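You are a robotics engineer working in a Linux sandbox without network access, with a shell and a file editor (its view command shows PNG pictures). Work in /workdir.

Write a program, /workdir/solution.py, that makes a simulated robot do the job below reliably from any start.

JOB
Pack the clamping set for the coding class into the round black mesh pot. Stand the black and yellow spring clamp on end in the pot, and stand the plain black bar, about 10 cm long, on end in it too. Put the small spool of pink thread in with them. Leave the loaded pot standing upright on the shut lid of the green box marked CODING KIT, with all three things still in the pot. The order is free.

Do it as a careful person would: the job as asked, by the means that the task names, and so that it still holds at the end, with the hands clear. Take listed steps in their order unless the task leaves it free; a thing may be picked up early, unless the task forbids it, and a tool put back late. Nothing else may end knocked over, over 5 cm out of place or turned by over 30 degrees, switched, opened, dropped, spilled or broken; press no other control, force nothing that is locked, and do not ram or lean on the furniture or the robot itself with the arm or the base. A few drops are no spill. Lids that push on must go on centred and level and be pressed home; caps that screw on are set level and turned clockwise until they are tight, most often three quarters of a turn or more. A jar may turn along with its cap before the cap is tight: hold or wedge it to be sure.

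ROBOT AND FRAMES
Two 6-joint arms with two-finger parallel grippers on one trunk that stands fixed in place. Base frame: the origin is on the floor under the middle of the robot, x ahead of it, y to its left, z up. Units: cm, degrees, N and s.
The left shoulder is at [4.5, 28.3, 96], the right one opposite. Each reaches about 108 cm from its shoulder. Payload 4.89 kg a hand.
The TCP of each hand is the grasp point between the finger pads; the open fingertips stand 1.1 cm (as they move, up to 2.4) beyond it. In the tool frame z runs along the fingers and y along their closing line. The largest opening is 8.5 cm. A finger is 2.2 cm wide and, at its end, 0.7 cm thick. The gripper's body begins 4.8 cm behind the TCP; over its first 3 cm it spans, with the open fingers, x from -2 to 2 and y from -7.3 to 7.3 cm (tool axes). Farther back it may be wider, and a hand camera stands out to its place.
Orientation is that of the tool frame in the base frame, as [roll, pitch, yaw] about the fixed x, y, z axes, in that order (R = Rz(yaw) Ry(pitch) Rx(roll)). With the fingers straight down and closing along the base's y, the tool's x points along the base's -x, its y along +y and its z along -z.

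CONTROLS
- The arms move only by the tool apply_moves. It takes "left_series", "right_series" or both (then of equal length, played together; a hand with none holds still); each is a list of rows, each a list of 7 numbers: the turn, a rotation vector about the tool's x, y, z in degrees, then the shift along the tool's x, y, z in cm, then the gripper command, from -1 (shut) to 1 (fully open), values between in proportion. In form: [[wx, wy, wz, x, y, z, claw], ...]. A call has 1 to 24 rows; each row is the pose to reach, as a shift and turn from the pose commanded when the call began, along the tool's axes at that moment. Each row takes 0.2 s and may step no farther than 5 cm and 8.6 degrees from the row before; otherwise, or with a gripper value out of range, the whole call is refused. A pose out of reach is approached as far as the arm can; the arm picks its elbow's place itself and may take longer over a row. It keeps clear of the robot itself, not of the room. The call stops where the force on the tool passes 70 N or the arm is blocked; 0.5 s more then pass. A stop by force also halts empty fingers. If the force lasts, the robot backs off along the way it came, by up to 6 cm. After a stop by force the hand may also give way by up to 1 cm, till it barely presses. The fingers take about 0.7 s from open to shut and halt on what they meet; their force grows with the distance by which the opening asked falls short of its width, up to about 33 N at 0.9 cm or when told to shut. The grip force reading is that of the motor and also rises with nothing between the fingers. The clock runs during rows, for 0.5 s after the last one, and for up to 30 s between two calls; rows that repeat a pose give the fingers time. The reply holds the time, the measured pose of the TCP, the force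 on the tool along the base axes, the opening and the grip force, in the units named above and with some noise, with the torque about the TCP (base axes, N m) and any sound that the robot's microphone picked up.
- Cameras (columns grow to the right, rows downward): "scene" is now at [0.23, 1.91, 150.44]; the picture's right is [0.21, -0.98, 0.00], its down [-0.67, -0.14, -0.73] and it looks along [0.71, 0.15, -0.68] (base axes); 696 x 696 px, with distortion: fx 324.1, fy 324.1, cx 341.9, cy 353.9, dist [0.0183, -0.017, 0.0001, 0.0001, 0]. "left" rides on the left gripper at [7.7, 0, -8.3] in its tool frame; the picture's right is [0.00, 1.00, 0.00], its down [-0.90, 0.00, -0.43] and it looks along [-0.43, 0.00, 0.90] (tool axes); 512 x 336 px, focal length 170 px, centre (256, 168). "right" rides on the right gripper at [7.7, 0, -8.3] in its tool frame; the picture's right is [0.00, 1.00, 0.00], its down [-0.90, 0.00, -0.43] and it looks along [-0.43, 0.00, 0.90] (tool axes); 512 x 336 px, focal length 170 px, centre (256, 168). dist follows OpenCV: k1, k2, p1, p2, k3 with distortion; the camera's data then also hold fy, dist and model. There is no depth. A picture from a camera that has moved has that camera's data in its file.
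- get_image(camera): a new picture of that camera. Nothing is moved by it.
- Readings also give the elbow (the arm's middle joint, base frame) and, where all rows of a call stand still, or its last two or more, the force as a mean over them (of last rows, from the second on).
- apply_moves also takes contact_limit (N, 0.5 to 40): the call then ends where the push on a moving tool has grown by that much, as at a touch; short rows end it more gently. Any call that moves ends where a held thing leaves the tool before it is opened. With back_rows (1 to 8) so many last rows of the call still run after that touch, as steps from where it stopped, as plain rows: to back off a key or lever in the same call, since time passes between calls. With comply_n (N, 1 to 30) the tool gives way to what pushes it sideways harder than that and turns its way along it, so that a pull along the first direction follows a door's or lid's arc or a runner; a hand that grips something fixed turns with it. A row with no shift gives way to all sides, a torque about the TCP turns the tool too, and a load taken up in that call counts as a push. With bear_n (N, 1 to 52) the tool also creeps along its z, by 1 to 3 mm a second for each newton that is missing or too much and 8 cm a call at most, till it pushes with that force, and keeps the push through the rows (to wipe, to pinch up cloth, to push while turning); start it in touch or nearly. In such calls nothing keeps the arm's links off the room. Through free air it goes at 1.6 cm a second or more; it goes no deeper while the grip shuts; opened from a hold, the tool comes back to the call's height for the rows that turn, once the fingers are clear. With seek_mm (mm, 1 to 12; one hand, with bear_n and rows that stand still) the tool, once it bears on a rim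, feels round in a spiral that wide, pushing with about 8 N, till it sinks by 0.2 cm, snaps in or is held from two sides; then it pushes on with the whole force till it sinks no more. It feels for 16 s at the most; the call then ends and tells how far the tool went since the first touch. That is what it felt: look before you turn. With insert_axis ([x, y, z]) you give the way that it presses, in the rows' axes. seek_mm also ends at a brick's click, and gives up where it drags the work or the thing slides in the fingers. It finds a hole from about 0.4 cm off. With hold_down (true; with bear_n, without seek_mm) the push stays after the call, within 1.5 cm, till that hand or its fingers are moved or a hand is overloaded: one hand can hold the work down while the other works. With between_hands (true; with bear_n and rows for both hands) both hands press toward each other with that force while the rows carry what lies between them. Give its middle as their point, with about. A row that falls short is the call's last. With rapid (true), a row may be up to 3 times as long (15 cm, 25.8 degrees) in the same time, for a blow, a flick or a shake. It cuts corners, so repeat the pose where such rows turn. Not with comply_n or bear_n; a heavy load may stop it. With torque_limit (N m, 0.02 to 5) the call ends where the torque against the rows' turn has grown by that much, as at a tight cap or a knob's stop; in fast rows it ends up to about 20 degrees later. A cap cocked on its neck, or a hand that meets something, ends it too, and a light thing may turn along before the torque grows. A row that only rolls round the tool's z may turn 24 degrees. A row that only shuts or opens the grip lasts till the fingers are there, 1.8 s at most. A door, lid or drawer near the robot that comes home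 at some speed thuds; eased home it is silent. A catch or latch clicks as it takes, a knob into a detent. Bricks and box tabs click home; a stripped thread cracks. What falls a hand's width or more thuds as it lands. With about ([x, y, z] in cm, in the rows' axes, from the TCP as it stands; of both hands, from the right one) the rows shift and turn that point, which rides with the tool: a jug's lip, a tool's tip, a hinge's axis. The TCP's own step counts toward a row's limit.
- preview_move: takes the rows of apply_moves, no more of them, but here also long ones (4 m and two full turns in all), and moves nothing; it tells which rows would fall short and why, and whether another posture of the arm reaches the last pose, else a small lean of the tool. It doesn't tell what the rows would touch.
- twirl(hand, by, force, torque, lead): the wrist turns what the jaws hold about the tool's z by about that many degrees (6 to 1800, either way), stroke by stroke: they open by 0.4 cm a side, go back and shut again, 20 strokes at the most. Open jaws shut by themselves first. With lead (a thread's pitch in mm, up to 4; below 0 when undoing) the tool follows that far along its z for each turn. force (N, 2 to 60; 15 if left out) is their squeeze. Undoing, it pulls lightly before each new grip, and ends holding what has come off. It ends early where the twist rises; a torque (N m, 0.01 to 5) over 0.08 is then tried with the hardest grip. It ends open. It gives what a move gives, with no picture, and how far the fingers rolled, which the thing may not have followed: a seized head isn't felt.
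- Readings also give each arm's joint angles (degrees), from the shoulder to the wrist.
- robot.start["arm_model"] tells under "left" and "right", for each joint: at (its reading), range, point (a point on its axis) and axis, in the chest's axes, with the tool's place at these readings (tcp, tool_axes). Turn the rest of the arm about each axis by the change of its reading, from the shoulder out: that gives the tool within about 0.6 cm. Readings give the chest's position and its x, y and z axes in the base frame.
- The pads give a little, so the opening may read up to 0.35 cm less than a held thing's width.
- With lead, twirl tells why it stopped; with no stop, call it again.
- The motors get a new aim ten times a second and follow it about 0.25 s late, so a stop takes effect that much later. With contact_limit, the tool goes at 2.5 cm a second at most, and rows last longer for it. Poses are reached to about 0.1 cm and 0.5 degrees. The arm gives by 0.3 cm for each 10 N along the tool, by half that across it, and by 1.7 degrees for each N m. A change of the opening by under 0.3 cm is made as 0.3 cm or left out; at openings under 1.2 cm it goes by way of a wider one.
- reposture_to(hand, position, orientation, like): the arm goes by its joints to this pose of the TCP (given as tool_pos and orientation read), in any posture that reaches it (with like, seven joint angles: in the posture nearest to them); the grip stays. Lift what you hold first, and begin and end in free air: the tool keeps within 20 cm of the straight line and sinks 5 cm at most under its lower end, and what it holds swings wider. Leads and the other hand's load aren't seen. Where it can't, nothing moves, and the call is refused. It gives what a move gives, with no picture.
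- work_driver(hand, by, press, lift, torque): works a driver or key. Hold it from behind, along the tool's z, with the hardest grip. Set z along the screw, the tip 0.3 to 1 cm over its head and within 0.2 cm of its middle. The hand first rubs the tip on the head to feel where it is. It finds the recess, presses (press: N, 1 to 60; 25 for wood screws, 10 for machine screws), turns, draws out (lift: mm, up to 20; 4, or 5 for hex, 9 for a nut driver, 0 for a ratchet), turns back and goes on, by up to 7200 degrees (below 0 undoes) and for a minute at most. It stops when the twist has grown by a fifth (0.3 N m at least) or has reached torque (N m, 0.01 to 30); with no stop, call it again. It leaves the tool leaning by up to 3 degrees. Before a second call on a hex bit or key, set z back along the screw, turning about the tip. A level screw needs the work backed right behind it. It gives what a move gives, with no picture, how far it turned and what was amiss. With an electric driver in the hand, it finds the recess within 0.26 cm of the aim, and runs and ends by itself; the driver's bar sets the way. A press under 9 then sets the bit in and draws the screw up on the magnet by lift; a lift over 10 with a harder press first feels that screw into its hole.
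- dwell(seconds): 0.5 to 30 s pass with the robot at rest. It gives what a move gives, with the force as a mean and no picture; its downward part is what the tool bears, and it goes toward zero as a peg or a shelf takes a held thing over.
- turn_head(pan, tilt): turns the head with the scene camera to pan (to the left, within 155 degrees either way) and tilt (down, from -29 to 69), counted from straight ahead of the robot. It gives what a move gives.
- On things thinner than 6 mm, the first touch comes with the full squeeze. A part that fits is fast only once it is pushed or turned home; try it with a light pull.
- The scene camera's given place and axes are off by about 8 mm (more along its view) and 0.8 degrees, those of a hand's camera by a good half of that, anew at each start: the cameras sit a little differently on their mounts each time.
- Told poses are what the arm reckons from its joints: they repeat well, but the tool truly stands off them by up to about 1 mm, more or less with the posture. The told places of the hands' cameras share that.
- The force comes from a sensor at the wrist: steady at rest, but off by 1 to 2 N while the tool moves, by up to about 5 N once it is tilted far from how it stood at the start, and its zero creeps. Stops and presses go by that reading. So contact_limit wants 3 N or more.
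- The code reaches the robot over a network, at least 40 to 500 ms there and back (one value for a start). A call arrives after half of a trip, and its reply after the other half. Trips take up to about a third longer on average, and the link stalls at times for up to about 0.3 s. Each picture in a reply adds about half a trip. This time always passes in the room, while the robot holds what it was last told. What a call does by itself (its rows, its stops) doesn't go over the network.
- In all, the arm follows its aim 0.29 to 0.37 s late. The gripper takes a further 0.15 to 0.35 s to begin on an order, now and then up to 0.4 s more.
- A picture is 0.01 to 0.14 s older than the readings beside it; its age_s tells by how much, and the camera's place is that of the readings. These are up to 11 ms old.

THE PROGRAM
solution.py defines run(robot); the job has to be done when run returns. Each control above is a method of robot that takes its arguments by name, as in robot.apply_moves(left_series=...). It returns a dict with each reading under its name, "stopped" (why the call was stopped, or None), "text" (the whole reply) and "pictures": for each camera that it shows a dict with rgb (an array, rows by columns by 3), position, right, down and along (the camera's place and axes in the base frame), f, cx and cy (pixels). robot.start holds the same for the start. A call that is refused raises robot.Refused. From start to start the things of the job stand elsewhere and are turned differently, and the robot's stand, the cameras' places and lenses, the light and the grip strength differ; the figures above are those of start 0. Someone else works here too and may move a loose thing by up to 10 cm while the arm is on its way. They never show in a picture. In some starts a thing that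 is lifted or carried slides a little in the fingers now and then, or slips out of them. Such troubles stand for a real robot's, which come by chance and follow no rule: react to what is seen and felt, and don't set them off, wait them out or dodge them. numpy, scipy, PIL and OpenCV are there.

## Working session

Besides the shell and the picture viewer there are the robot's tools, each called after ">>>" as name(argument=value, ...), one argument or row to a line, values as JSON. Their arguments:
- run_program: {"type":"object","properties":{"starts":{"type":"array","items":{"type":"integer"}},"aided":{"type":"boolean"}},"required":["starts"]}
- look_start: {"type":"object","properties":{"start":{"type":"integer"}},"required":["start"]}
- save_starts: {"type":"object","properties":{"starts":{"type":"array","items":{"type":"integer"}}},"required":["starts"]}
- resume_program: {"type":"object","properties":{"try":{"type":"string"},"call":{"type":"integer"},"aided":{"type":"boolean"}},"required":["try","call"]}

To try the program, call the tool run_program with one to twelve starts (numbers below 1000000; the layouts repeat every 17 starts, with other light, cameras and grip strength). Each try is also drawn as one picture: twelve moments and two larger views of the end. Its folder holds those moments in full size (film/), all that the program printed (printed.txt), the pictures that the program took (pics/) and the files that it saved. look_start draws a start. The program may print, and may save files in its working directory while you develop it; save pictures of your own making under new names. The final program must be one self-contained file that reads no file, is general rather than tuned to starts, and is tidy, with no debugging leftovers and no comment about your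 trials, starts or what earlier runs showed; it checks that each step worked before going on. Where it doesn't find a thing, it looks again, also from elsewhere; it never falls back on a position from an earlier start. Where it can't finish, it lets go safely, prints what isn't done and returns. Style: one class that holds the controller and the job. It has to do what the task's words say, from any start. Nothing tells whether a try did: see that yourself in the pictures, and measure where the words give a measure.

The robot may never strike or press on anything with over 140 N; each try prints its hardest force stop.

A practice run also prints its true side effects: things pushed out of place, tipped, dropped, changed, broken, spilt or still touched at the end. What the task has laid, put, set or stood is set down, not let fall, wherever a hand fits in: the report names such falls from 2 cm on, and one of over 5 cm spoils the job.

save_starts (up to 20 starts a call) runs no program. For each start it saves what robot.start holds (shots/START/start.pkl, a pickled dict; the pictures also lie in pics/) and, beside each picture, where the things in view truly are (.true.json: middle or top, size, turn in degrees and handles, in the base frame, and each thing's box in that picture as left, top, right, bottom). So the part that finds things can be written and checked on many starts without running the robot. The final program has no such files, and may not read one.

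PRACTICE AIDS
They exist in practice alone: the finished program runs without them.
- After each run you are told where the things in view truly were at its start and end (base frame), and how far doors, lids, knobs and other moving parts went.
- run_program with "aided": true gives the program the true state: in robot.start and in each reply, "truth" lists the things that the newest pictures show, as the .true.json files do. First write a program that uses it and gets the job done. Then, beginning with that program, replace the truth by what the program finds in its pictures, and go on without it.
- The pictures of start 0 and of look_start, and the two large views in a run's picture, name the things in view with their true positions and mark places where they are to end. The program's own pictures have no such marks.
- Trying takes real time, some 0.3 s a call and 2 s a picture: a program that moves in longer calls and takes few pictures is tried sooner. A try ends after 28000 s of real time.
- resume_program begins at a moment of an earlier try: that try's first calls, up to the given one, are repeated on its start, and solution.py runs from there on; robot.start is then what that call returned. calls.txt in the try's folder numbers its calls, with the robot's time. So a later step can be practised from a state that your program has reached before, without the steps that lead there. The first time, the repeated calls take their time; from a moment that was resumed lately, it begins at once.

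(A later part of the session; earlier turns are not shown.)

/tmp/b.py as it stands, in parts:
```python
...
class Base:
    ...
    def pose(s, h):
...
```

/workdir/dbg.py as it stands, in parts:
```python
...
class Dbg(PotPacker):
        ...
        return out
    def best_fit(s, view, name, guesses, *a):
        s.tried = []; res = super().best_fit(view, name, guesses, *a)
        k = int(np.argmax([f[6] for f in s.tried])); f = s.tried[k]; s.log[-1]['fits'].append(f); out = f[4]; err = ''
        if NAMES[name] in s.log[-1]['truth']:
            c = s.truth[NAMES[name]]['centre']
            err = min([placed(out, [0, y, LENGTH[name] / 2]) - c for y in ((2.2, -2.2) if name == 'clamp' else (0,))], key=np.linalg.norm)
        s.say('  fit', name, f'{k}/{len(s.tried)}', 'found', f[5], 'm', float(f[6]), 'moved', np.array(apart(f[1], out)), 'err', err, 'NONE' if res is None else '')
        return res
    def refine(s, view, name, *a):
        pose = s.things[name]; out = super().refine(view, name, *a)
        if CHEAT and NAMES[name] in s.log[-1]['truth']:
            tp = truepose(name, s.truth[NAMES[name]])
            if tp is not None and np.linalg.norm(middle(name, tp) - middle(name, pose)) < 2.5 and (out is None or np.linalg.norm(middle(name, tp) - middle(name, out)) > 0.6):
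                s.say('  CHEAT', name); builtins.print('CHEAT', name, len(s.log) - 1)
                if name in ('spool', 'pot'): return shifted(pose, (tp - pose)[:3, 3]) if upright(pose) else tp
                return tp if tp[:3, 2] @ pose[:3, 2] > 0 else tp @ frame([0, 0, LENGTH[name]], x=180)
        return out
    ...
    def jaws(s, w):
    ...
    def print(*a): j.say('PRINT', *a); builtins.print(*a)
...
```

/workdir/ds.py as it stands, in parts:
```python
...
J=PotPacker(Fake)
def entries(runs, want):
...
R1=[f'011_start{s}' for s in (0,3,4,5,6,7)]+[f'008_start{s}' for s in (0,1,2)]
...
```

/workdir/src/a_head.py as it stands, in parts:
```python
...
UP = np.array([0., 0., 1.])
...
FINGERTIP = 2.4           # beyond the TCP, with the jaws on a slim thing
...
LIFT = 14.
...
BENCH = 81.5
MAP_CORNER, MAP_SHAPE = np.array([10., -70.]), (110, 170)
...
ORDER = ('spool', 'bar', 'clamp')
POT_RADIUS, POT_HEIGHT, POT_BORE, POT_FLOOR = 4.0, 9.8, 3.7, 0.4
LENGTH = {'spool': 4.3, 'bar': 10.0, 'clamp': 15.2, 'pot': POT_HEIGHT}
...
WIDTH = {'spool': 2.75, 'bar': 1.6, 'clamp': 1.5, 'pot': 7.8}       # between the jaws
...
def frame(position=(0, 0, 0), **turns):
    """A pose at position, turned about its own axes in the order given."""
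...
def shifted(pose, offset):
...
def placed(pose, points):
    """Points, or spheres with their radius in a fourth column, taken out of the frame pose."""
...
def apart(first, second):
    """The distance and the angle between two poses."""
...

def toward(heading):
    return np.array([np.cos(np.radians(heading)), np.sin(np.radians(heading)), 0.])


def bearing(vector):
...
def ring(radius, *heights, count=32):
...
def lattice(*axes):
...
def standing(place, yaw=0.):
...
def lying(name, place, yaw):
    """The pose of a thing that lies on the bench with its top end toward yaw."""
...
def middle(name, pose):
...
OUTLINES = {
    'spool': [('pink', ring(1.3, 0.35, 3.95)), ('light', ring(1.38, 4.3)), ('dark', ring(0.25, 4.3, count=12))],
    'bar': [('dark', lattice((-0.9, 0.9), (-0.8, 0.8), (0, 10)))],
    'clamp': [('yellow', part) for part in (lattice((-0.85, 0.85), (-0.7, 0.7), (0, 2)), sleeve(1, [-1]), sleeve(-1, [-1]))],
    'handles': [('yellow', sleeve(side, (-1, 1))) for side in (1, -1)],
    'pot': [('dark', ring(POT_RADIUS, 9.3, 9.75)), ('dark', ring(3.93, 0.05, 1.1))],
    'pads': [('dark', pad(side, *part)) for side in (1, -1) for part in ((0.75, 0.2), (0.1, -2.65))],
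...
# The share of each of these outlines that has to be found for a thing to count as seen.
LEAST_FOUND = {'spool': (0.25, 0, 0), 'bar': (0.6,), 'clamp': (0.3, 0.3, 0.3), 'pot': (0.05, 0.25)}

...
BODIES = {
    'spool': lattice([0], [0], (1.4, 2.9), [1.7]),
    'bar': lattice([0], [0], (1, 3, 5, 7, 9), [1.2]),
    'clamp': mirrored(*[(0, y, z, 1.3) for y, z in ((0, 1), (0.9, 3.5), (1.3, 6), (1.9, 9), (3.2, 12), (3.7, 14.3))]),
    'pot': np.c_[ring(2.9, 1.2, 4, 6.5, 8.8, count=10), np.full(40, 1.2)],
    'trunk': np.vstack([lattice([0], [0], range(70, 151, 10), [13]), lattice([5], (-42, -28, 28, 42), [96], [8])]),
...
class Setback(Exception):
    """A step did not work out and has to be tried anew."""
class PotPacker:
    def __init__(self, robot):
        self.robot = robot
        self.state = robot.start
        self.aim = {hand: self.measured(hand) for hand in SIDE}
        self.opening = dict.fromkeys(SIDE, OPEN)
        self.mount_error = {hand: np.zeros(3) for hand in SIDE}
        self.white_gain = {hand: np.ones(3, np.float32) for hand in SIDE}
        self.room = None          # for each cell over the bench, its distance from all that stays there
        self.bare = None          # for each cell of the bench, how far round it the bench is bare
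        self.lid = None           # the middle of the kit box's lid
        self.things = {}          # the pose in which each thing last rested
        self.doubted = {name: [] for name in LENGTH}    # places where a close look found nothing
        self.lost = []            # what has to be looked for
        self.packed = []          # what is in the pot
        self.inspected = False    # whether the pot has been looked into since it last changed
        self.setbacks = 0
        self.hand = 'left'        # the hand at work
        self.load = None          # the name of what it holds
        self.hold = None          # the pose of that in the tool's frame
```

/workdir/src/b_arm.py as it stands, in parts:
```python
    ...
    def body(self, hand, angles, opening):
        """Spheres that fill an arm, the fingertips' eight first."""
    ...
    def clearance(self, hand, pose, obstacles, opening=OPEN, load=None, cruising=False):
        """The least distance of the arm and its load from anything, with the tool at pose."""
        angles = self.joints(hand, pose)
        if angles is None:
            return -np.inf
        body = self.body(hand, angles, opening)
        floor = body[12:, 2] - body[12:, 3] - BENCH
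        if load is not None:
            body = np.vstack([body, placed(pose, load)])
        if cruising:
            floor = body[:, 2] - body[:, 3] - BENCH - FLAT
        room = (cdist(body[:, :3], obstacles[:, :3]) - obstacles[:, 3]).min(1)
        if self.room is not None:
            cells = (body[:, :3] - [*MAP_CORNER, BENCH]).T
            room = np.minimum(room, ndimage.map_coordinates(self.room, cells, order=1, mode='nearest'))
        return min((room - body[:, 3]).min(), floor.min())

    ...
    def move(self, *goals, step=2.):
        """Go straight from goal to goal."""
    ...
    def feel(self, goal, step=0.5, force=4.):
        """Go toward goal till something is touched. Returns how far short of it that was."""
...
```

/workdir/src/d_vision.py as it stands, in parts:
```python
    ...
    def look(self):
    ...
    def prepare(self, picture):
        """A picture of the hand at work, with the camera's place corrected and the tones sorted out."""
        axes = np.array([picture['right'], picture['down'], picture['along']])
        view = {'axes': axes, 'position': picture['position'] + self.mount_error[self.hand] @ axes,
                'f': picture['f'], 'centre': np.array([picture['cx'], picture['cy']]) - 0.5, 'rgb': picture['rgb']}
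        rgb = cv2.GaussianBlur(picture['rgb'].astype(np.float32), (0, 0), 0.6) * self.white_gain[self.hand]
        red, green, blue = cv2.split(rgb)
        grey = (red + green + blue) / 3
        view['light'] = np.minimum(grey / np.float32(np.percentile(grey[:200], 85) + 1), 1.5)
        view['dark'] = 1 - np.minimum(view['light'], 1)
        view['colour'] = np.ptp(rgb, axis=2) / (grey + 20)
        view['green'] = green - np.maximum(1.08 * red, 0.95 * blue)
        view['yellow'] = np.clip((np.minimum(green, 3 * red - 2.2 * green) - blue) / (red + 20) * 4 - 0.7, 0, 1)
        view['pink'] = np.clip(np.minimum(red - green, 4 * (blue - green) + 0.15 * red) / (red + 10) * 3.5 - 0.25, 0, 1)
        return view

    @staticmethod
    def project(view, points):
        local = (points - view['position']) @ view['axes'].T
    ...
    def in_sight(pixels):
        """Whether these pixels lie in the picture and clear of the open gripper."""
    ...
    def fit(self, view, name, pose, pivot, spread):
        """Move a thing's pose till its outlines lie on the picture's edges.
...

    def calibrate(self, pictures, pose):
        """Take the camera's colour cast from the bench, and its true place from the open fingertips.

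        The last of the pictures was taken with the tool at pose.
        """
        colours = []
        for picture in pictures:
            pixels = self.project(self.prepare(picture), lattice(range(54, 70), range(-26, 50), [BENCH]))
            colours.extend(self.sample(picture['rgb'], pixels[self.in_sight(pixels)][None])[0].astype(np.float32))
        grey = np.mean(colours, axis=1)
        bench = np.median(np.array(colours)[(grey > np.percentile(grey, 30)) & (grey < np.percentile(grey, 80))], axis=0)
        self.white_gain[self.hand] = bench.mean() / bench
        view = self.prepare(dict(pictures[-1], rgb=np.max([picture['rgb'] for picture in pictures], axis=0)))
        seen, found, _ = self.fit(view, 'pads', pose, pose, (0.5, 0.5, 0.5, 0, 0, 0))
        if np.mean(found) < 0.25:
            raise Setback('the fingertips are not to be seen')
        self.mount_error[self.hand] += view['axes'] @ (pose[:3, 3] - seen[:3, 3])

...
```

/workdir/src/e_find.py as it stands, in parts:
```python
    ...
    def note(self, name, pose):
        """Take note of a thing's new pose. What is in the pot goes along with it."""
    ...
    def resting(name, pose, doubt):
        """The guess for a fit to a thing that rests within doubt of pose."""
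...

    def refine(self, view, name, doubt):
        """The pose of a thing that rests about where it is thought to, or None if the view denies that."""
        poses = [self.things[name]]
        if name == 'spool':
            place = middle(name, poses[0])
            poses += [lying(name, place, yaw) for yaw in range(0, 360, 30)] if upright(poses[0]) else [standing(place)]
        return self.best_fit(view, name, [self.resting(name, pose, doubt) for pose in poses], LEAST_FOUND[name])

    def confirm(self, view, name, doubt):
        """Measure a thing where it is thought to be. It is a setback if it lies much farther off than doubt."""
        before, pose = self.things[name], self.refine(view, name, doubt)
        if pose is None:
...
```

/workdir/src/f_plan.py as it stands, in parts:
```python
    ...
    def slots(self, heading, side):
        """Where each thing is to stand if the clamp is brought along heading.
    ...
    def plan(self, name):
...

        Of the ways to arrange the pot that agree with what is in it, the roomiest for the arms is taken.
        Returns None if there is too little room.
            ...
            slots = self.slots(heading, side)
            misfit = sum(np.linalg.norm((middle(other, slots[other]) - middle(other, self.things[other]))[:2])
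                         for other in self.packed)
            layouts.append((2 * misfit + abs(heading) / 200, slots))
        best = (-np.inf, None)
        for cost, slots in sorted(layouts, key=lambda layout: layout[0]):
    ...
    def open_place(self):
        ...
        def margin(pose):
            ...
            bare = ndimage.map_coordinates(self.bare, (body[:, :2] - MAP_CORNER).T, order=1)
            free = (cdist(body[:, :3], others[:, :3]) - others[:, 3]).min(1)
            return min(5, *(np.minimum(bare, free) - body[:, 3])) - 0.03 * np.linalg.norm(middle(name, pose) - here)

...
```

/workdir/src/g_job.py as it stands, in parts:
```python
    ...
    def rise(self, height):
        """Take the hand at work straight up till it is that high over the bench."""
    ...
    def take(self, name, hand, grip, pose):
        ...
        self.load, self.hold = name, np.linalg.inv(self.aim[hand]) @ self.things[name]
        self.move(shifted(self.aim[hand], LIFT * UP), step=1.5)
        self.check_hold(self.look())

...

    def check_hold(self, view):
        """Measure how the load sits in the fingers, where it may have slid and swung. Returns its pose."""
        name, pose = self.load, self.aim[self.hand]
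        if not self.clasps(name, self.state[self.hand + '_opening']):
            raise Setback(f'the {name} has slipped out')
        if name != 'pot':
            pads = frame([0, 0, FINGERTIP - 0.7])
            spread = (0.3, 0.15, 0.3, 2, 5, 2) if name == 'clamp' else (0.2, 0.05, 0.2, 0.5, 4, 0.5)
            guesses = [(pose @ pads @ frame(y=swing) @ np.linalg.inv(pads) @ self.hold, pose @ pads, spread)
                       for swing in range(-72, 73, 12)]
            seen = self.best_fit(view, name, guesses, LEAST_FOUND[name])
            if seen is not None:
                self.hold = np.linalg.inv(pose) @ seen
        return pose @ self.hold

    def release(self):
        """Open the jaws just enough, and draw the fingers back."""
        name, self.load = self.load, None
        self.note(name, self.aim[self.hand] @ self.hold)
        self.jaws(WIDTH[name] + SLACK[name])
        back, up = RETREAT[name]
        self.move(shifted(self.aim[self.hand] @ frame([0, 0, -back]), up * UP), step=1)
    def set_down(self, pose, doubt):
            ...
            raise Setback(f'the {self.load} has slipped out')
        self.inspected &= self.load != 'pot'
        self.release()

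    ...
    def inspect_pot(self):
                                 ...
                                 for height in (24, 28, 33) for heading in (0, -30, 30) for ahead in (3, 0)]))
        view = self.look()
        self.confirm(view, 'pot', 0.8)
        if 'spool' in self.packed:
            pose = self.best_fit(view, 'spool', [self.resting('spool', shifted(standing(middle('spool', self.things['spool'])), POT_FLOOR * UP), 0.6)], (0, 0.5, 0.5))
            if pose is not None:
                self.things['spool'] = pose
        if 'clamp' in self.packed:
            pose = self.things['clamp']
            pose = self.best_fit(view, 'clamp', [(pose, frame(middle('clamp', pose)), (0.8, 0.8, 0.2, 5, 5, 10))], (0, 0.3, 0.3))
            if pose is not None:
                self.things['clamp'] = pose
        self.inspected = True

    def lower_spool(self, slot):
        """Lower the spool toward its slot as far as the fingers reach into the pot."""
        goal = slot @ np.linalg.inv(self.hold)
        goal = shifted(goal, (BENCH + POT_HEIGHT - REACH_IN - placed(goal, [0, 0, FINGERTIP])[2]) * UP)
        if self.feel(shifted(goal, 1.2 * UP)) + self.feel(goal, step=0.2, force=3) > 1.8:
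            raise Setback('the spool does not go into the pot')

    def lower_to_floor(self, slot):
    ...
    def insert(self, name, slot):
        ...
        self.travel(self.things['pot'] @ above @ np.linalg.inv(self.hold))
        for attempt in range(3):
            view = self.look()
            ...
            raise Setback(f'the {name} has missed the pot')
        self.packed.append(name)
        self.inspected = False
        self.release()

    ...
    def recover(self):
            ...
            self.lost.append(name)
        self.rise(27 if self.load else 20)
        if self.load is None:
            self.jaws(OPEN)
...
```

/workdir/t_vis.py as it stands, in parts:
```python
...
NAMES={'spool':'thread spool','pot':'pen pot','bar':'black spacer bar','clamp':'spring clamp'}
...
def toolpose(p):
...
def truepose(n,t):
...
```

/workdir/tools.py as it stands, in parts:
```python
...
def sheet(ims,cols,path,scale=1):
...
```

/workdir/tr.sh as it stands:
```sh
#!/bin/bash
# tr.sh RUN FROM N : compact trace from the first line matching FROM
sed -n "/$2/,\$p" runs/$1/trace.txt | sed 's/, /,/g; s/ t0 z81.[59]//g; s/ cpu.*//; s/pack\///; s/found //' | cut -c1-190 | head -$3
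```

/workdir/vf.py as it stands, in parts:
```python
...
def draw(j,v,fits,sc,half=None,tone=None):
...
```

```bash
cd /workdir && python3 - <<'E'
a=open('src/a_head.py').read()
a=a.replace("""    'pot': [('dark', ring(POT_RADIUS, 9.3, 9.75)), ('dark', ring(3.93, 0.05, 1.1))],""","""    'pot': [('black', part) for part in (ring(POT_RADIUS, 9.3, 9.75), ring(3.93, 0.05, 1.1), ring(3.93, 0.05, 9.6))],""")
a=a.replace("'pot': (0.05, 0.25)}","'pot': (0.1, 0.38, 0.4)}")
open('src/a_head.py','w').write(a)
d=open('src/d_vision.py').read()
d=d.replace("""        view['colour'] =""","""        view['black'] = -0.5 * np.log(view['light'] + 0.06)
        view['colour'] =""")
open('src/d_vision.py','w').write(d)
E
cat > o_sb.py <<'E'
from ds import *
import t_vis
name=sys.argv[1]
B=list(entries(R1,lambda e:e['tag'].endswith('take') and e['fits'] and e['fits'][0][0]==name and e['load'] is None and NAMES[name] in e['truth']))
H=list(entries(R1,lambda e:e['load']==name and 'sweep' not in e['tag']))[:45]
box=lambda w,h,l0,l1:lattice((-h,h),(-w,w),(l0,l1))
V={'bar':{'dark':[('dark',box(.8,.9,0,10))],'black':[('black',box(.8,.9,0,10))],'black2':[('black',box(.76,.86,.04,9.96))]},
   'spool':{'cur':t_vis.OUTLINES['spool'],'b':[('pink', ring(1.27, 0.4, 3.9)), ('light', ring(1.34, 4.3)), ('black', ring(0.22, 4.3, count=12))]}}[name]
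for k,parts in V.items():
    t_vis.OUTLINES[name]=parts; rng=np.random.default_rng(0); err=[];T=[];F=[]
    for e in B:
        tp=truepose(name,e['truth'][NAMES[name]]); g=shifted(tp@frame([0,0,LENGTH[name]/2],x=rng.normal(0,3) if name=='bar' else 0)@frame([0,0,-LENGTH[name]/2]),[*rng.normal(0,.6,2),0])
        p,f,m=J.fit(e['view'],name,*J.resting(name,g,.8)); d=middle(name,p)-middle(name,tp); err.append([np.linalg.norm(d),d@toward(bearing(middle(name,tp)-e['view']['position']))]); T.append([*f,m])
        for _ in range(2):
            p,f,m=J.fit(e['view'],name,*J.resting(name,shifted(tp,toward(rng.uniform(0,360))*rng.uniform(3,8)),.8))
            if np.linalg.norm(middle(name,p)-middle(name,tp))>1: F.append([*f,m])
    err=np.array(err)
    print(name,k,len(err),'err',np.round(np.percentile(err[:,0],[50,90,100]),2),'bias',err[:,1].mean().round(2),'true min',np.round(np.min(T,0),2),'p10',np.round(np.percentile(T,10,axis=0),2),'false max',np.round(np.max(F,0),2),'p90',np.round(np.percentile(F,90,axis=0),2),flush=True)
    line=''
    for e in H:
        tl=toolpose(e['pic']); pose=tl@e['hold0']; piv=pose.copy(); piv[:3,3]=placed(tl,[0,0,1.7])
        p0,f0,m0=J.fit(e['view'],name,pose,piv,(.03,.05,.05,.3,.5,.3))
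        R=[J.fit(e['view'],name,piv@frame(y=s)@np.linalg.inv(piv)@pose,piv,(.03,.05,.4,.3,5,.3)) for s in range(-36,37,12)]
        p,f,m=max(R,key=lambda r:r[2]); line+=f" {e['id'][2:]} {m0:.2f}/{m:.2f}/{apart(p,pose)[0]:.1f}"
    print(line)
E
(python3 o_sb.py bar > /tmp/a.txt & python3 o_sb.py spool > /tmp/b.txt; wait; cat /tmp/a.txt /tmp/b.txt)
```

```text
bar dark 24 err [0.14 0.25 0.65] bias -0.06 true min [0.59 0.19] p10 [0.68 0.24] false max [0.62 0.29] p90 [0.45 0.17]
 1_0:26 0.49/0.60/0.8 1_0:27 0.16/0.19/1.9 1_0:28 0.05/0.11/1.4 1_3:26 0.58/0.65/0.6 1_3:27 0.20/0.24/0.6 1_3:28 0.09/0.13/1.9 1_4:26 0.12/0.12/0.2 1_4:27 0.34/0.45/0.8 1_4:41 0.39/0.41/0.3 1_4:53 0.55/0.57/0.3 1_4:54 0.47/0.50/0.3 1_4:55 0.48/0.49/0.3 1_4:56 0.46/0.48/0.2 1_4:57 0.23/0.32/2.8 1_4:58 0.50/0.52/0.4 1_4:59 0.46/0.49/0.4 1_4:60 0.18/0.28/2.6 1_5:26 0.59/0.60/0.4 1_5:27 0.49/0.59/0.7 1_5:28 0.20/0.28/3.7 1_6:26 0.47/0.50/0.6 1_6:27 0.14/0.16/1.2 1_6:28 0.02/0.12/4.0 1_7:26 0.66/0.68/0.3 1_7:27 0.29/0.31/2.8 1_7:28 0.26/0.27/0.4 1_7:29 0.27/0.28/5.4 1_7:30 0.21/0.22/0.7 1_7:31 0.44/0.46/0.5 1_7:32 0.31/0.39/4.4 1_7:33 0.25/0.27/0.4 1_7:34 0.20/0.24/4.0 1_7:35 0.21/0.22/0.4 1_7:36 0.16/0.17/6.9 1_7:37 0.25/0.27/0.3 1_7:38 0.26/0.27/0.3 1_7:39 0.18/0.18/6.8 1_7:40 0.27/0.28/0.3 1_7:41 0.28/0.28/0.2 1_7:42 0.18/0.18/2.8 1_7:43 0.27/0.27/0.2 1_7:44 0.18/0.19/6.3 1_7:45 0.28/0.28/0.1 1_7:46 0.17/0.19/6.8 1_7:47 0.27/0.27/0.2
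bar black 24 err [0.12 0.23 0.62] bias 0.0 true min [0.66 0.38] p10 [0.9  0.43] false max [0.72 0.31] p90 [0.59 0.23]
 1_0:26 0.46/0.62/0.9 1_0:27 0.32/0.44/3.7 1_0:28 0.17/0.31/3.4 1_3:26 0.50/0.58/2.7 1_3:27 0.35/0.46/0.7 1_3:28 0.27/0.39/3.9 1_4:26 0.23/0.24/0.2 1_4:27 0.41/0.57/0.8 1_4:41 0.53/0.56/0.4 1_4:53 0.61/0.64/0.4 1_4:54 0.73/0.79/0.5 1_4:55 0.74/0.78/0.5 1_4:56 0.73/0.77/0.3 1_4:57 0.42/0.62/2.8 1_4:58 0.77/0.84/0.5 1_4:59 0.72/0.79/0.5 1_4:60 0.36/0.59/2.7 1_5:26 0.65/0.67/0.5 1_5:27 0.72/0.86/0.8 1_5:28 0.46/0.58/3.6 1_6:26 0.53/0.59/2.8 1_6:27 0.34/0.40/2.1 1_6:28 0.13/0.26/3.5 1_7:26 0.72/0.73/0.5 1_7:27 0.53/0.57/3.3 1_7:28 0.53/0.57/0.6 1_7:29 0.51/0.54/5.2 1_7:30 0.49/0.50/0.4 1_7:31 0.61/0.65/0.5 1_7:32 0.49/0.64/4.5 1_7:33 0.53/0.57/0.6 1_7:34 0.41/0.48/3.9 1_7:35 0.27/0.28/2.2 1_7:36 0.23/0.25/5.5 1_7:37 0.34/0.35/0.4 1_7:38 0.33/0.35/0.3 1_7:39 0.26/0.25/2.9 1_7:40 0.35/0.36/0.3 1_7:41 0.38/0.38/0.2 1_7:42 0.26/0.26/2.7 1_7:43 0.36/0.37/0.2 1_7:44 0.26/0.25/2.8 1_7:45 0.39/0.39/0.2 1_7:46 0.25/0.27/5.2 1_7:47 0.38/0.38/0.1
bar black2 24 err [0.11 0.22 0.62] bias -0.03 true min [0.71 0.41] p10 [0.96 0.46] false max [0.73 0.28] p90 [0.45 0.18]
 1_0:26 0.55/0.67/0.7 1_0:27 0.38/0.48/2.1 1_0:28 0.22/0.32/3.3 1_3:26 0.58/0.63/0.5 1_3:27 0.45/0.51/0.6 1_3:28 0.33/0.39/1.2 1_4:26 0.21/0.21/0.1 1_4:27 0.49/0.60/0.7 1_4:41 0.55/0.55/0.2 1_4:53 0.64/0.64/0.2 1_4:54 0.78/0.81/0.3 1_4:55 0.79/0.82/0.3 1_4:56 0.77/0.79/0.2 1_4:57 0.45/0.60/2.7 1_4:58 0.83/0.86/0.3 1_4:59 0.77/0.81/0.3 1_4:60 0.39/0.57/2.6 1_5:26 0.66/0.67/0.2 1_5:27 0.83/0.90/0.6 1_5:28 0.51/0.55/1.3 1_6:26 0.59/0.62/0.5 1_6:27 0.40/0.43/0.9 1_6:28 0.15/0.27/3.2 1_7:26 0.74/0.75/0.2 1_7:27 0.59/0.60/0.2 1_7:28 0.59/0.60/0.3 1_7:29 0.55/0.56/0.3 1_7:30 0.54/0.55/0.1 1_7:31 0.63/0.65/0.3 1_7:32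 0.65/0.68/3.0 1_7:33 0.60/0.61/0.3 1_7:34 0.37/0.49/3.8 1_7:35 0.25/0.25/0.3 1_7:36 0.22/0.24/6.4 1_7:37 0.34/0.35/0.3 1_7:38 0.33/0.34/0.2 1_7:39 0.25/0.25/1.1 1_7:40 0.35/0.36/0.2 1_7:41 0.37/0.37/0.1 1_7:42 0.25/0.26/1.2 1_7:43 0.36/0.36/0.1 1_7:44 0.24/0.24/1.2 1_7:45 0.37/0.37/0.2 1_7:46 0.23/0.25/1.1 1_7:47 0.36/0.36/0.2
spool cur 18 err [0.14 0.31 0.35] bias 0.12 true min [0.46 0.2  0.5  0.16] p10 [0.46 0.55 1.   0.33] false max [0.27 0.5  0.33 0.08] p90 [0.   0.31 0.   0.05]
 1_0:20 0.63/0.65/0.5 1_0:21 0.64/0.65/0.5 1_0:22 0.30/0.25/0.6 1_3:20 0.30/0.31/0.7 1_3:21 0.42/0.47/0.5 1_3:22 0.40/0.40/0.2 1_4:20 0.53/0.55/0.5 1_4:21 0.53/0.57/0.6 1_4:22 0.38/0.41/0.6 1_5:20 0.49/0.54/0.5 1_5:21 0.52/0.55/0.5 1_5:22 0.41/0.43/0.5 1_6:20 0.57/0.61/0.5 1_6:21 0.57/0.61/0.6 1_6:22 0.27/0.23/0.7 1_7:20 0.61/0.64/0.5 1_7:21 0.33/0.34/0.6 1_7:22 0.42/0.36/0.6 8_0:19 0.61/0.63/0.5 8_0:20 0.66/0.69/0.5 8_0:21 0.12/0.32/0.7 8_1:19 0.50/0.56/0.5 8_1:20 0.50/0.58/0.5 8_1:21 0.20/0.28/0.7 8_2:19 0.56/0.59/0.5 8_2:20 0.61/0.66/0.5 8_2:21 0.50/0.49/0.3
spool b 18 err [0.16 0.26 0.3 ] bias 0.13 true min [0.46 0.24 0.5  0.23] p10 [0.47 0.5  0.5  0.29] false max [0.2  0.44 0.67 0.08] p90 [0.   0.29 0.   0.05]
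 1_0:20 0.68/0.69/0.4 1_0:21 0.67/0.68/0.3 1_0:22 0.39/0.40/0.4 1_3:20 0.31/0.30/0.7 1_3:21 0.41/0.47/0.4 1_3:22 0.37/0.38/0.3 1_4:20 0.52/0.54/0.4 1_4:21 0.51/0.54/0.4 1_4:22 0.36/0.39/0.5 1_5:20 0.53/0.58/0.5 1_5:21 0.55/0.57/0.4 1_5:22 0.40/0.43/0.4 1_6:20 0.57/0.62/0.5 1_6:21 0.56/0.61/0.5 1_6:22 0.34/0.38/0.5 1_7:20 0.62/0.65/0.4 1_7:21 0.37/0.25/1.1 1_7:22 0.48/0.50/0.3 8_0:19 0.63/0.67/0.4 8_0:20 0.70/0.74/0.4 8_0:21 0.14/0.37/0.5 8_1:19 0.45/0.52/0.4 8_1:20 0.45/0.53/0.5 8_1:21 0.29/0.36/0.6 8_2:19 0.54/0.59/0.4 8_2:20 0.58/0.69/0.4 8_2:21 0.55/0.58/0.4
```

```bash
cd /workdir && python3 - <<'E'
a=open('src/a_head.py').read()
a=a.replace("""[('pink', ring(1.3, 0.35, 3.95)), ('light', ring(1.38, 4.3)), ('dark', ring(0.25, 4.3, count=12))]""","""[('pink', ring(1.27, 0.4, 3.9)), ('light', ring(1.34, 4.3)), ('dark', ring(0.23, 4.3, count=12))]""")
a=a.replace("""    'bar': [('dark', lattice((-0.9, 0.9), (-0.8, 0.8), (0, 10)))],""","""    'bar': [('black', lattice((-0.86, 0.86), (-0.76, 0.76), (0.04, top))) for top in (9.96, 0.5)],""")
open('src/a_head.py','w').write(a)
E
cat > o_bar.py <<'E'
from ds import *
import t_vis
name='bar'
if sys.argv[1]=='h':
  H=[e for e in entries(R1,lambda e:e['load']==name and 'sweep' not in e['tag'] and (e['aim'][2,3]>95)) if not(e['id'].startswith('011_7') and int(e['id'][6:])>31)]
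  for true in (0,20):
    line=''
    for e in H:
        tl=toolpose(e['pic']); pose=tl@e['hold0']; piv=pose.copy(); piv[:3,3]=placed(tl,[0,0,1.7]); sw=lambda s:piv@frame(y=s)@np.linalg.inv(piv)@pose
        p0,f0,m0=J.fit(e['view'],name,sw(true),piv,(.03,.05,.05,.3,.5,.3))
        R=[J.fit(e['view'],name,sw(true+s),piv,(.03,.05,.1,.3,5,.3)) for s in range(-60,25,12)]
        p,f,m=max(R,key=lambda r:r[2]); line+=f" {e['id'][2:]}{e['tag'][-4:]} {m-m0:.2f}/{f[0]:.1f},{f[1]:.1f}/{apart(p,pose)[0]:.1f}"
    print(true,line,flush=True)
else:
  t_vis.OUTLINES['bar']=[('black', lattice((-0.86, 0.86), (-0.76, 0.76), zs)) for zs in ((4,9.96),(9.5,9.96))]
  out=[]
  for e in entries(R1,lambda e:('inspect' in e['tag'] or 'overlook' in e['tag']) and 'spool' in e['packed'] and e['load']!='bar'):
    pot=truepose('pot',e['truth']['pen pot']); 
    if 'bar' in e['packed']: pose=e['things']['bar'] if 'bar' in e['things'] else pot@e['packed']['bar']
    else: pose=frame(pot[:3,3],z=bearing(np.array(e['truth']['thread spool']['centre'])-pot[:3,3])+81)@frame([2.4,0,.4])
    p,f,m=J.fit(e['view'],name,pose,frame(middle('bar',pose)),(.6,.6,0,3,3,10))
    print(e['id'],len(e['packed']),np.round(f,2),round(m,2),np.round(middle('bar',p)-e['truth'][NAMES['bar']]['centre'],1) if 'bar' in e['packed'] else '')
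    if len(e['packed'])==2: out.append(draw(J,e['view'],[('bar',p)],3,48))
  sheet(out[:10],5,'v/a.png')
E
(python3 o_bar.py h > /tmp/a.txt & python3 o_bar.py p > /tmp/b.txt; wait; cat /tmp/a.txt /tmp/b.txt)
```

```text
0  1_0:26take 0.03/1.0,0.8/0.6 1_0:27sert 0.02/0.7,0.3/1.6 1_3:26take 0.03/1.0,0.7/0.4 1_3:27sert 0.01/0.9,0.7/0.5 1_4:26take 0.00/0.6,0.7/0.1 1_4:41take -0.00/1.0,0.8/0.2 1_4:53take -0.00/1.0,0.8/0.1 1_4:54sert 0.01/1.0,0.7/0.3 1_4:55sert 0.01/1.0,0.8/0.2 1_4:56sert 0.00/1.0,0.7/0.1 1_4:58sert 0.01/1.0,0.8/0.3 1_4:59sert 0.01/1.0,0.7/0.3 1_5:26take 0.01/1.0,0.8/0.2 1_5:27sert 0.03/1.0,0.8/0.5 1_6:26take 0.02/1.0,0.8/0.5 1_6:27sert 0.02/0.9,0.4/0.5 1_7:26take 0.01/1.0,0.8/0.2 1_7:27sert 0.01/0.8,0.6/0.2 1_7:28sert 0.01/0.9,0.8/0.3 1_7:29sert 0.00/0.8,0.6/0.3 1_7:31sert 0.01/1.0,0.8/0.3 8_0:25pack 0.03/1.0,0.8/0.6 8_0:26look 0.00/0.8,0.8/0.6 8_1:25pack 0.03/1.0,0.8/0.3 8_1:26look 0.02/1.0,0.8/0.3 8_2:25pack 0.03/0.8,0.5/0.4 8_2:26look 0.02/0.8,0.8/0.3
20  1_0:26take 0.41/1.0,0.8/0.6 1_0:27sert 0.22/0.7,0.2/1.7 1_3:26take 0.38/1.0,0.7/0.4 1_3:27sert 0.28/0.9,0.7/0.5 1_4:26take 0.10/0.6,0.7/0.1 1_4:41take 0.33/1.0,0.8/0.2 1_4:53take 0.35/1.0,0.8/0.2 1_4:54sert 0.39/1.0,0.7/0.2 1_4:55sert 0.38/1.0,0.8/0.2 1_4:56sert 0.38/1.0,0.7/0.1 1_4:58sert 0.46/1.0,0.8/0.3 1_4:59sert 0.38/1.0,0.7/0.3 1_5:26take 0.38/1.0,0.8/0.2 1_5:27sert 0.57/1.0,0.8/0.5 1_6:26take 0.28/1.0,0.8/0.5 1_6:27sert 0.12/0.9,0.4/0.7 1_7:26take 0.42/1.0,0.8/0.2 1_7:27sert 0.31/0.9,0.6/0.3 1_7:28sert 0.22/0.9,0.8/0.3 1_7:29sert 0.21/0.8,0.7/0.2 1_7:31sert 0.60/1.0,0.8/0.3 8_0:25pack 0.42/1.0,0.8/0.6 8_0:26look 0.37/0.8,0.8/0.7 8_1:25pack 0.44/1.0,0.8/0.3 8_1:26look 0.52/1.0,0.8/0.4 8_2:25pack 0.24/0.8,0.5/0.4 8_2:26look 0.40/0.8,0.8/0.3
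011_0:23 1 [0.56 0.56] 0.26 
011_0:29 2 [0.4  0.33] 0.19 [ 1.2 -0.5 -0.1]
011_0:35 3 [0.67 0.5 ] 0.3 [ 0.1 -0.5 -0.1]
011_3:23 1 [0.57 0.55] 0.21 
011_3:29 2 [0.67 0.65] 0.27 [-0.7 -0.5 -0.1]
011_3:49 3 [0.7  0.63] 0.44 [ 0.4 -0.2 -0.1]
011_4:23 1 [0.64 0.63] 0.26 
011_4:61 2 [0.77 0.53] 0.32 [-0.7 -0.1 -0.1]
011_4:78 3 [1.   0.75] 0.44 [-0.2  0.1 -0.1]
011_5:23 1 [0.48 0.53] 0.23 
011_5:29 2 [0.67 0.53] 0.32 [-0.1 -0.1 -0. ]
011_5:61 2 [0.14 0.29] 0.07 [ 40.5 -29.7  86.1]
011_5:71 2 [0.65 0.46] 0.27 [ 36.5 -24.1  86.1]
011_5:81 2 [0.67 0.62] 0.39 [ 36.7 -20.8  86.1]
011_5:91 2 [0.63 0.75] 0.28 [ 36.5 -17.4  86.1]
011_5:101 2 [0.57 0.69] 0.27 [ 37.5 -13.3  86.1]
011_5:111 2 [0.57 0.75] 0.28 [ 37.8 -16.   86.1]
011_5:121 2 [0.14 0.36] 0.07 [ 40.4 -29.6  86.1]
011_6:23 1 [0.68 0.67] 0.28 
011_6:29 2 [0.52 0.5 ] 0.16 [-2.8  0.5  0.1]
011_7:23 1 [0.55 0.56] 0.25 
011_7:64 2 [0.4  0.42] 0.24 [-1.3 -1.1 -0. ]
008_0:22 1 [0.59 0.63] 0.33 
008_0:28 2 [0.5  0.56] 0.2 [-0.3  0.2  0. ]
008_0:32 2 [0.75 0.69] 0.4 [ 0. -1.  0.]
008_0:34 3 [0.58 0.58] 0.2 [-0.1 -0.1  0. ]
008_1:22 1 [0.55 0.5 ] 0.32 
008_1:28 2 [0.45 0.39] 0.22 [-2.4  1.3  0. ]
008_1:32 2 [0.74 0.61] 0.19 [-0.5  0.   0. ]
008_1:34 3 [0.79 0.61] 0.31 [-0.8  0.8  0. ]
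008_2:22 1 [0.64 0.68] 0.35 
008_2:28 2 [0.61 0.65] 0.29 [-0.1  0.   0. ]
008_2:32 2 [0.35 0.33] 0.18 [ 0.4 -0.5  0. ]
008_2:34 3 [0.65 0.67] 0.37 [-0.1 -0.2  0. ]
```

View /workdir/v/a.png

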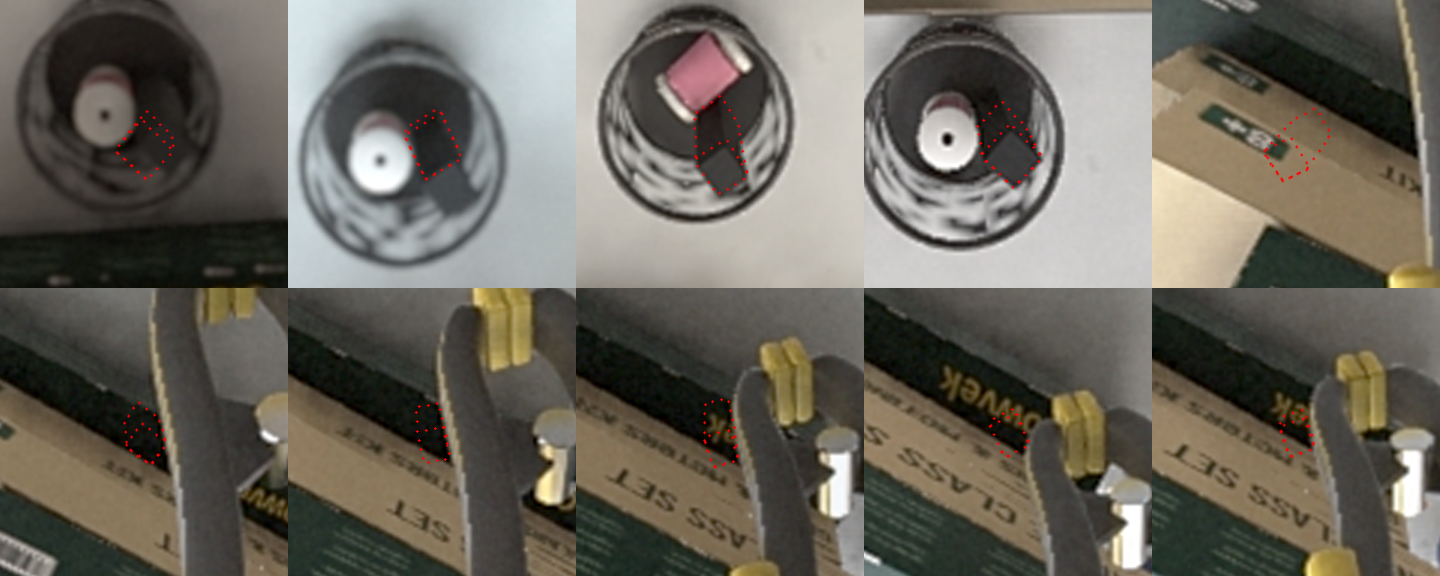

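```bash
cd /workdir && python3 - <<'E'
a=open('src/a_head.py').read()
s=a.index("LEAST_FOUND ="); e=a.index("\n",s)
a=a[:s]+"""LEAST_FOUND = {'spool': 0, 'bar': (0.68, 0.5), 'clamp': 0.3, 'handles': 0.3, 'pot': (0.1, 0.38, 0.4)}"""+a[e:]
open('src/a_head.py','w').write(a)
d=open('src/d_vision.py').read()
s=d.index("    def best_fit"); e=d.index("    def calibrate")
d=d[:s]+'''    def best_fit(self, view, name, guesses, lead=0.):
        """The pose from the best of the fits to (pose, pivot, spread), or None if it finds too little.

        The first of the guesses stands unless another one beats it by lead.
        """
        fits = [self.fit(view, name, *guess) for guess in guesses]
        pose, found, merit = max(fits, key=lambda fit: fit[2] + lead * (fit is fits[0]))
        return pose if merit > 0.14 and np.all(np.greater_equal(found, LEAST_FOUND[name])) else None

'''+d[e:]
open('src/d_vision.py','w').write(d)
f=open('src/e_find.py').read()
s=f.index("    def refine"); e=f.index("    def confirm")
f=f[:s]+'''    def refine(self, view, name, doubt):
        """The pose of a thing that rests about where it is thought to, or None if the view denies that."""
        poses = [self.things[name]]
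        if name == 'spool':
            place = middle(name, poses[0])
            poses += [standing(place)] + [lying(name, place, yaw) for yaw in range(0, 360, 30)]
        return self.best_fit(view, name, [self.resting(name, pose, doubt) for pose in poses], 0.05)

'''+f[e:]
open('src/e_find.py','w').write(f)
p=open('src/f_plan.py').read()
p=p.replace('''            misfit = sum(np.linalg.norm((middle(other, slots[other]) - middle(other, self.things[other]))[:2])
                         for other in self.packed)
            layouts.append((2 * misfit + abs(heading) / 200, slots))
''','''            gaps = [gap(placed(slots[new], BODIES[new]), placed(self.things[old], BODIES[old]))
                    for old in self.packed for new in set(ORDER) - set(self.packed)]
            layouts.append((5 * sum(max(0.2 - width, 0) for width in gaps) + abs(heading) / 200, slots))
''').replace("Of the ways to arrange the pot that agree with what is in it,","Of the ways to arrange the pot that keep clear of what is in it,")
p=p.replace('''            free = (cdist(body[:, :3], others[:, :3]) - others[:, 3]).min(1)
            return min(5, *(np.minimum(bare, free) - body[:, 3])) - 0.03''','''            return min(5, gap(body, others), *(bare - body[:, 3])) - 0.03''')
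open('src/f_plan.py','w').write(p)
a=open('src/a_head.py').read()
a=a.replace('''def toward(''','''def gap(first, second):
    """The least distance between two sets of spheres."""
    return np.min(cdist(first[:, :3], second[:, :3]) - first[:, 3:] - second[:, 3])


def toward(''')
open('src/a_head.py','w').write(a)
b=open('src/b_arm.py').read()
s=b.index("        room = (cdist(body[:, :3], obstacles"); e=b.index("    @staticmethod\n    def other")
b=b[:s]+'''        room = min(gap(body, obstacles), floor.min())
        if self.room is None:
            return room
        cells = (body[:, :3] - [*MAP_CORNER, BENCH]).T
        return min(room, np.min(ndimage.map_coordinates(self.room, cells, order=1, mode='nearest') - body[:, 3]))

'''+b[e:]
open('src/b_arm.py','w').write(b)

g=open('src/g_job.py').read()
s=g.index("    def check_hold"); e=g.index("    def release")
g=g[:s]+'''    def check_hold(self, view):
        """See how the load sits in the fingers. A clamp always settles a little; any thing may have swung."""
        name, pose = self.load, self.aim[self.hand] @ self.hold
        if name == 'pot':
            return
        pads = frame(placed(self.aim[self.hand], [0, 0, FINGERTIP - 0.7]) - pose[:3, 3]) @ pose
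        spread = (0.1, 0.15, 0.3, 2, 5, 2) if name == 'clamp' else (0.03, 0.05, 0.3, 0.3, 5, 0.3)
        guesses = [(pose, pads, spread if name == 'clamp' else np.zeros(6))]
        for swing in range(-72, 73, 12):
            turn = frame([0, 0, FINGERTIP - 0.7], y=swing) @ frame([0, 0, 0.7 - FINGERTIP])
            guesses.append((self.aim[self.hand] @ turn @ self.hold, pads, spread))
        seen = self.best_fit(view, name, guesses, 0.15)
        if seen is not None:
            self.hold = np.linalg.inv(self.aim[self.hand]) @ seen

'''+g[e:]
g=g.replace('''        self.move(shifted(self.aim[hand], LIFT * UP), step=1.5)
''','''        self.inspected = False
        self.move(shifted(self.aim[hand], LIFT * UP), step=1.5)
''')
g=g.replace('''        self.inspected &= self.load != 'pot'
''','')
s=g.index("        view = self.look()\n        self.confirm(view, 'pot', 0.8)"); e=g.index("    def lower_spool")
g=g[:s]+'''        view = self.look()
        self.confirm(view, 'pot', 0.8)
        if self.load:
            self.check_hold(view)
        elif 'spool' in self.packed:
            self.find_spool_in_pot(view)
        if 'clamp' in self.packed:
            pose = self.things['clamp']
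            pose = self.best_fit(view, 'handles', [(pose, frame(middle('clamp', pose)), (0.8, 0.8, 0.2, 5, 5, 10))])
        self.inspected = True

    def find_spool_in_pot(self, view):
        foot, before = self.things['pot'][:3, 3], middle('spool', self.things['spool'])
        poses = [standing(place) for place in (before, foot, *(foot + ring(1.7, 0, count=8)))]
        poses += [lying('spool', foot + side * toward(yaw + 90), yaw) for yaw in range(0, 180, 30) for side in (-1, 1)]
        pose = self.best_fit(view, 'spool', [self.resting('spool', shifted(pose, POT_FLOOR * UP), 0.6) for pose in poses])
        if pose is not None:
            self.things['spool'] = pose

'''+g[e:]
s=g.index("        for attempt in range(3):"); e=g.index("        self.packed.append(name)")
g=g[:s]+'''        view = self.look()
        self.check_hold(view)
        if self.in_sight(self.project(view, self.things['pot'][:3, 3] + ring(POT_RADIUS, 0))).all():
            self.confirm(view, 'pot', 0.4)
        self.move(self.things['pot'] @ above @ np.linalg.inv(self.hold), step=1)
        if self.feel(shifted(self.aim[self.hand], -3 * UP)) > 0.5:
            raise Setback(f'the {name} has caught on the rim')
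        (self.lower_spool if name == 'spool' else self.lower_to_floor)(self.things['pot'] @ slot)
        view = self.look()
        self.confirm(view, 'pot', 0.5)
        if name == 'clamp':
            self.check_hold(view)
        if np.linalg.norm((self.aim[self.hand] @ self.hold - self.things['pot'])[:2, 3]) > POT_BORE:
            raise Setback(f'the {name} has missed the pot')
'''+g[e:]
g=g.replace('''        self.rise(27 if self.load else 20)
''','''        self.inspected = False
        self.rise(27 if self.load else 20)
''')
g=g.replace('''        self.note(name, self.aim[self.hand] @ self.hold)
        self.jaws(WIDTH''','''        self.note(name, self.aim[self.hand] @ self.hold)
        self.inspected = False
        self.jaws(WIDTH''').replace('''        self.packed.append(name)
        self.inspected = False
''','''        self.packed.append(name)
''')
open('src/g_job.py','w').write(g)
f=open('src/e_find.py').read()
f=f.replace("            self.inspected = False\n","")
open('src/e_find.py','w').write(f)
s=open('dbg.py').read()
s=s.replace("k = int(np.argmax([f[6] for f in s.tried]))","k = int(np.argmax([f[6] + (a[0] if a and i == 0 else 0) for i, f in enumerate(s.tried)]))")
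s=s.replace("        if NAMES[name] in s.log[-1]['truth']:\n            c =","        name = name.replace('handles', 'clamp')\n        if NAMES[name] in s.log[-1]['truth']:\n            c =")
open('dbg.py','w').write(s)
E
./build.sh dbg
```

```text
1141 solution.py
```

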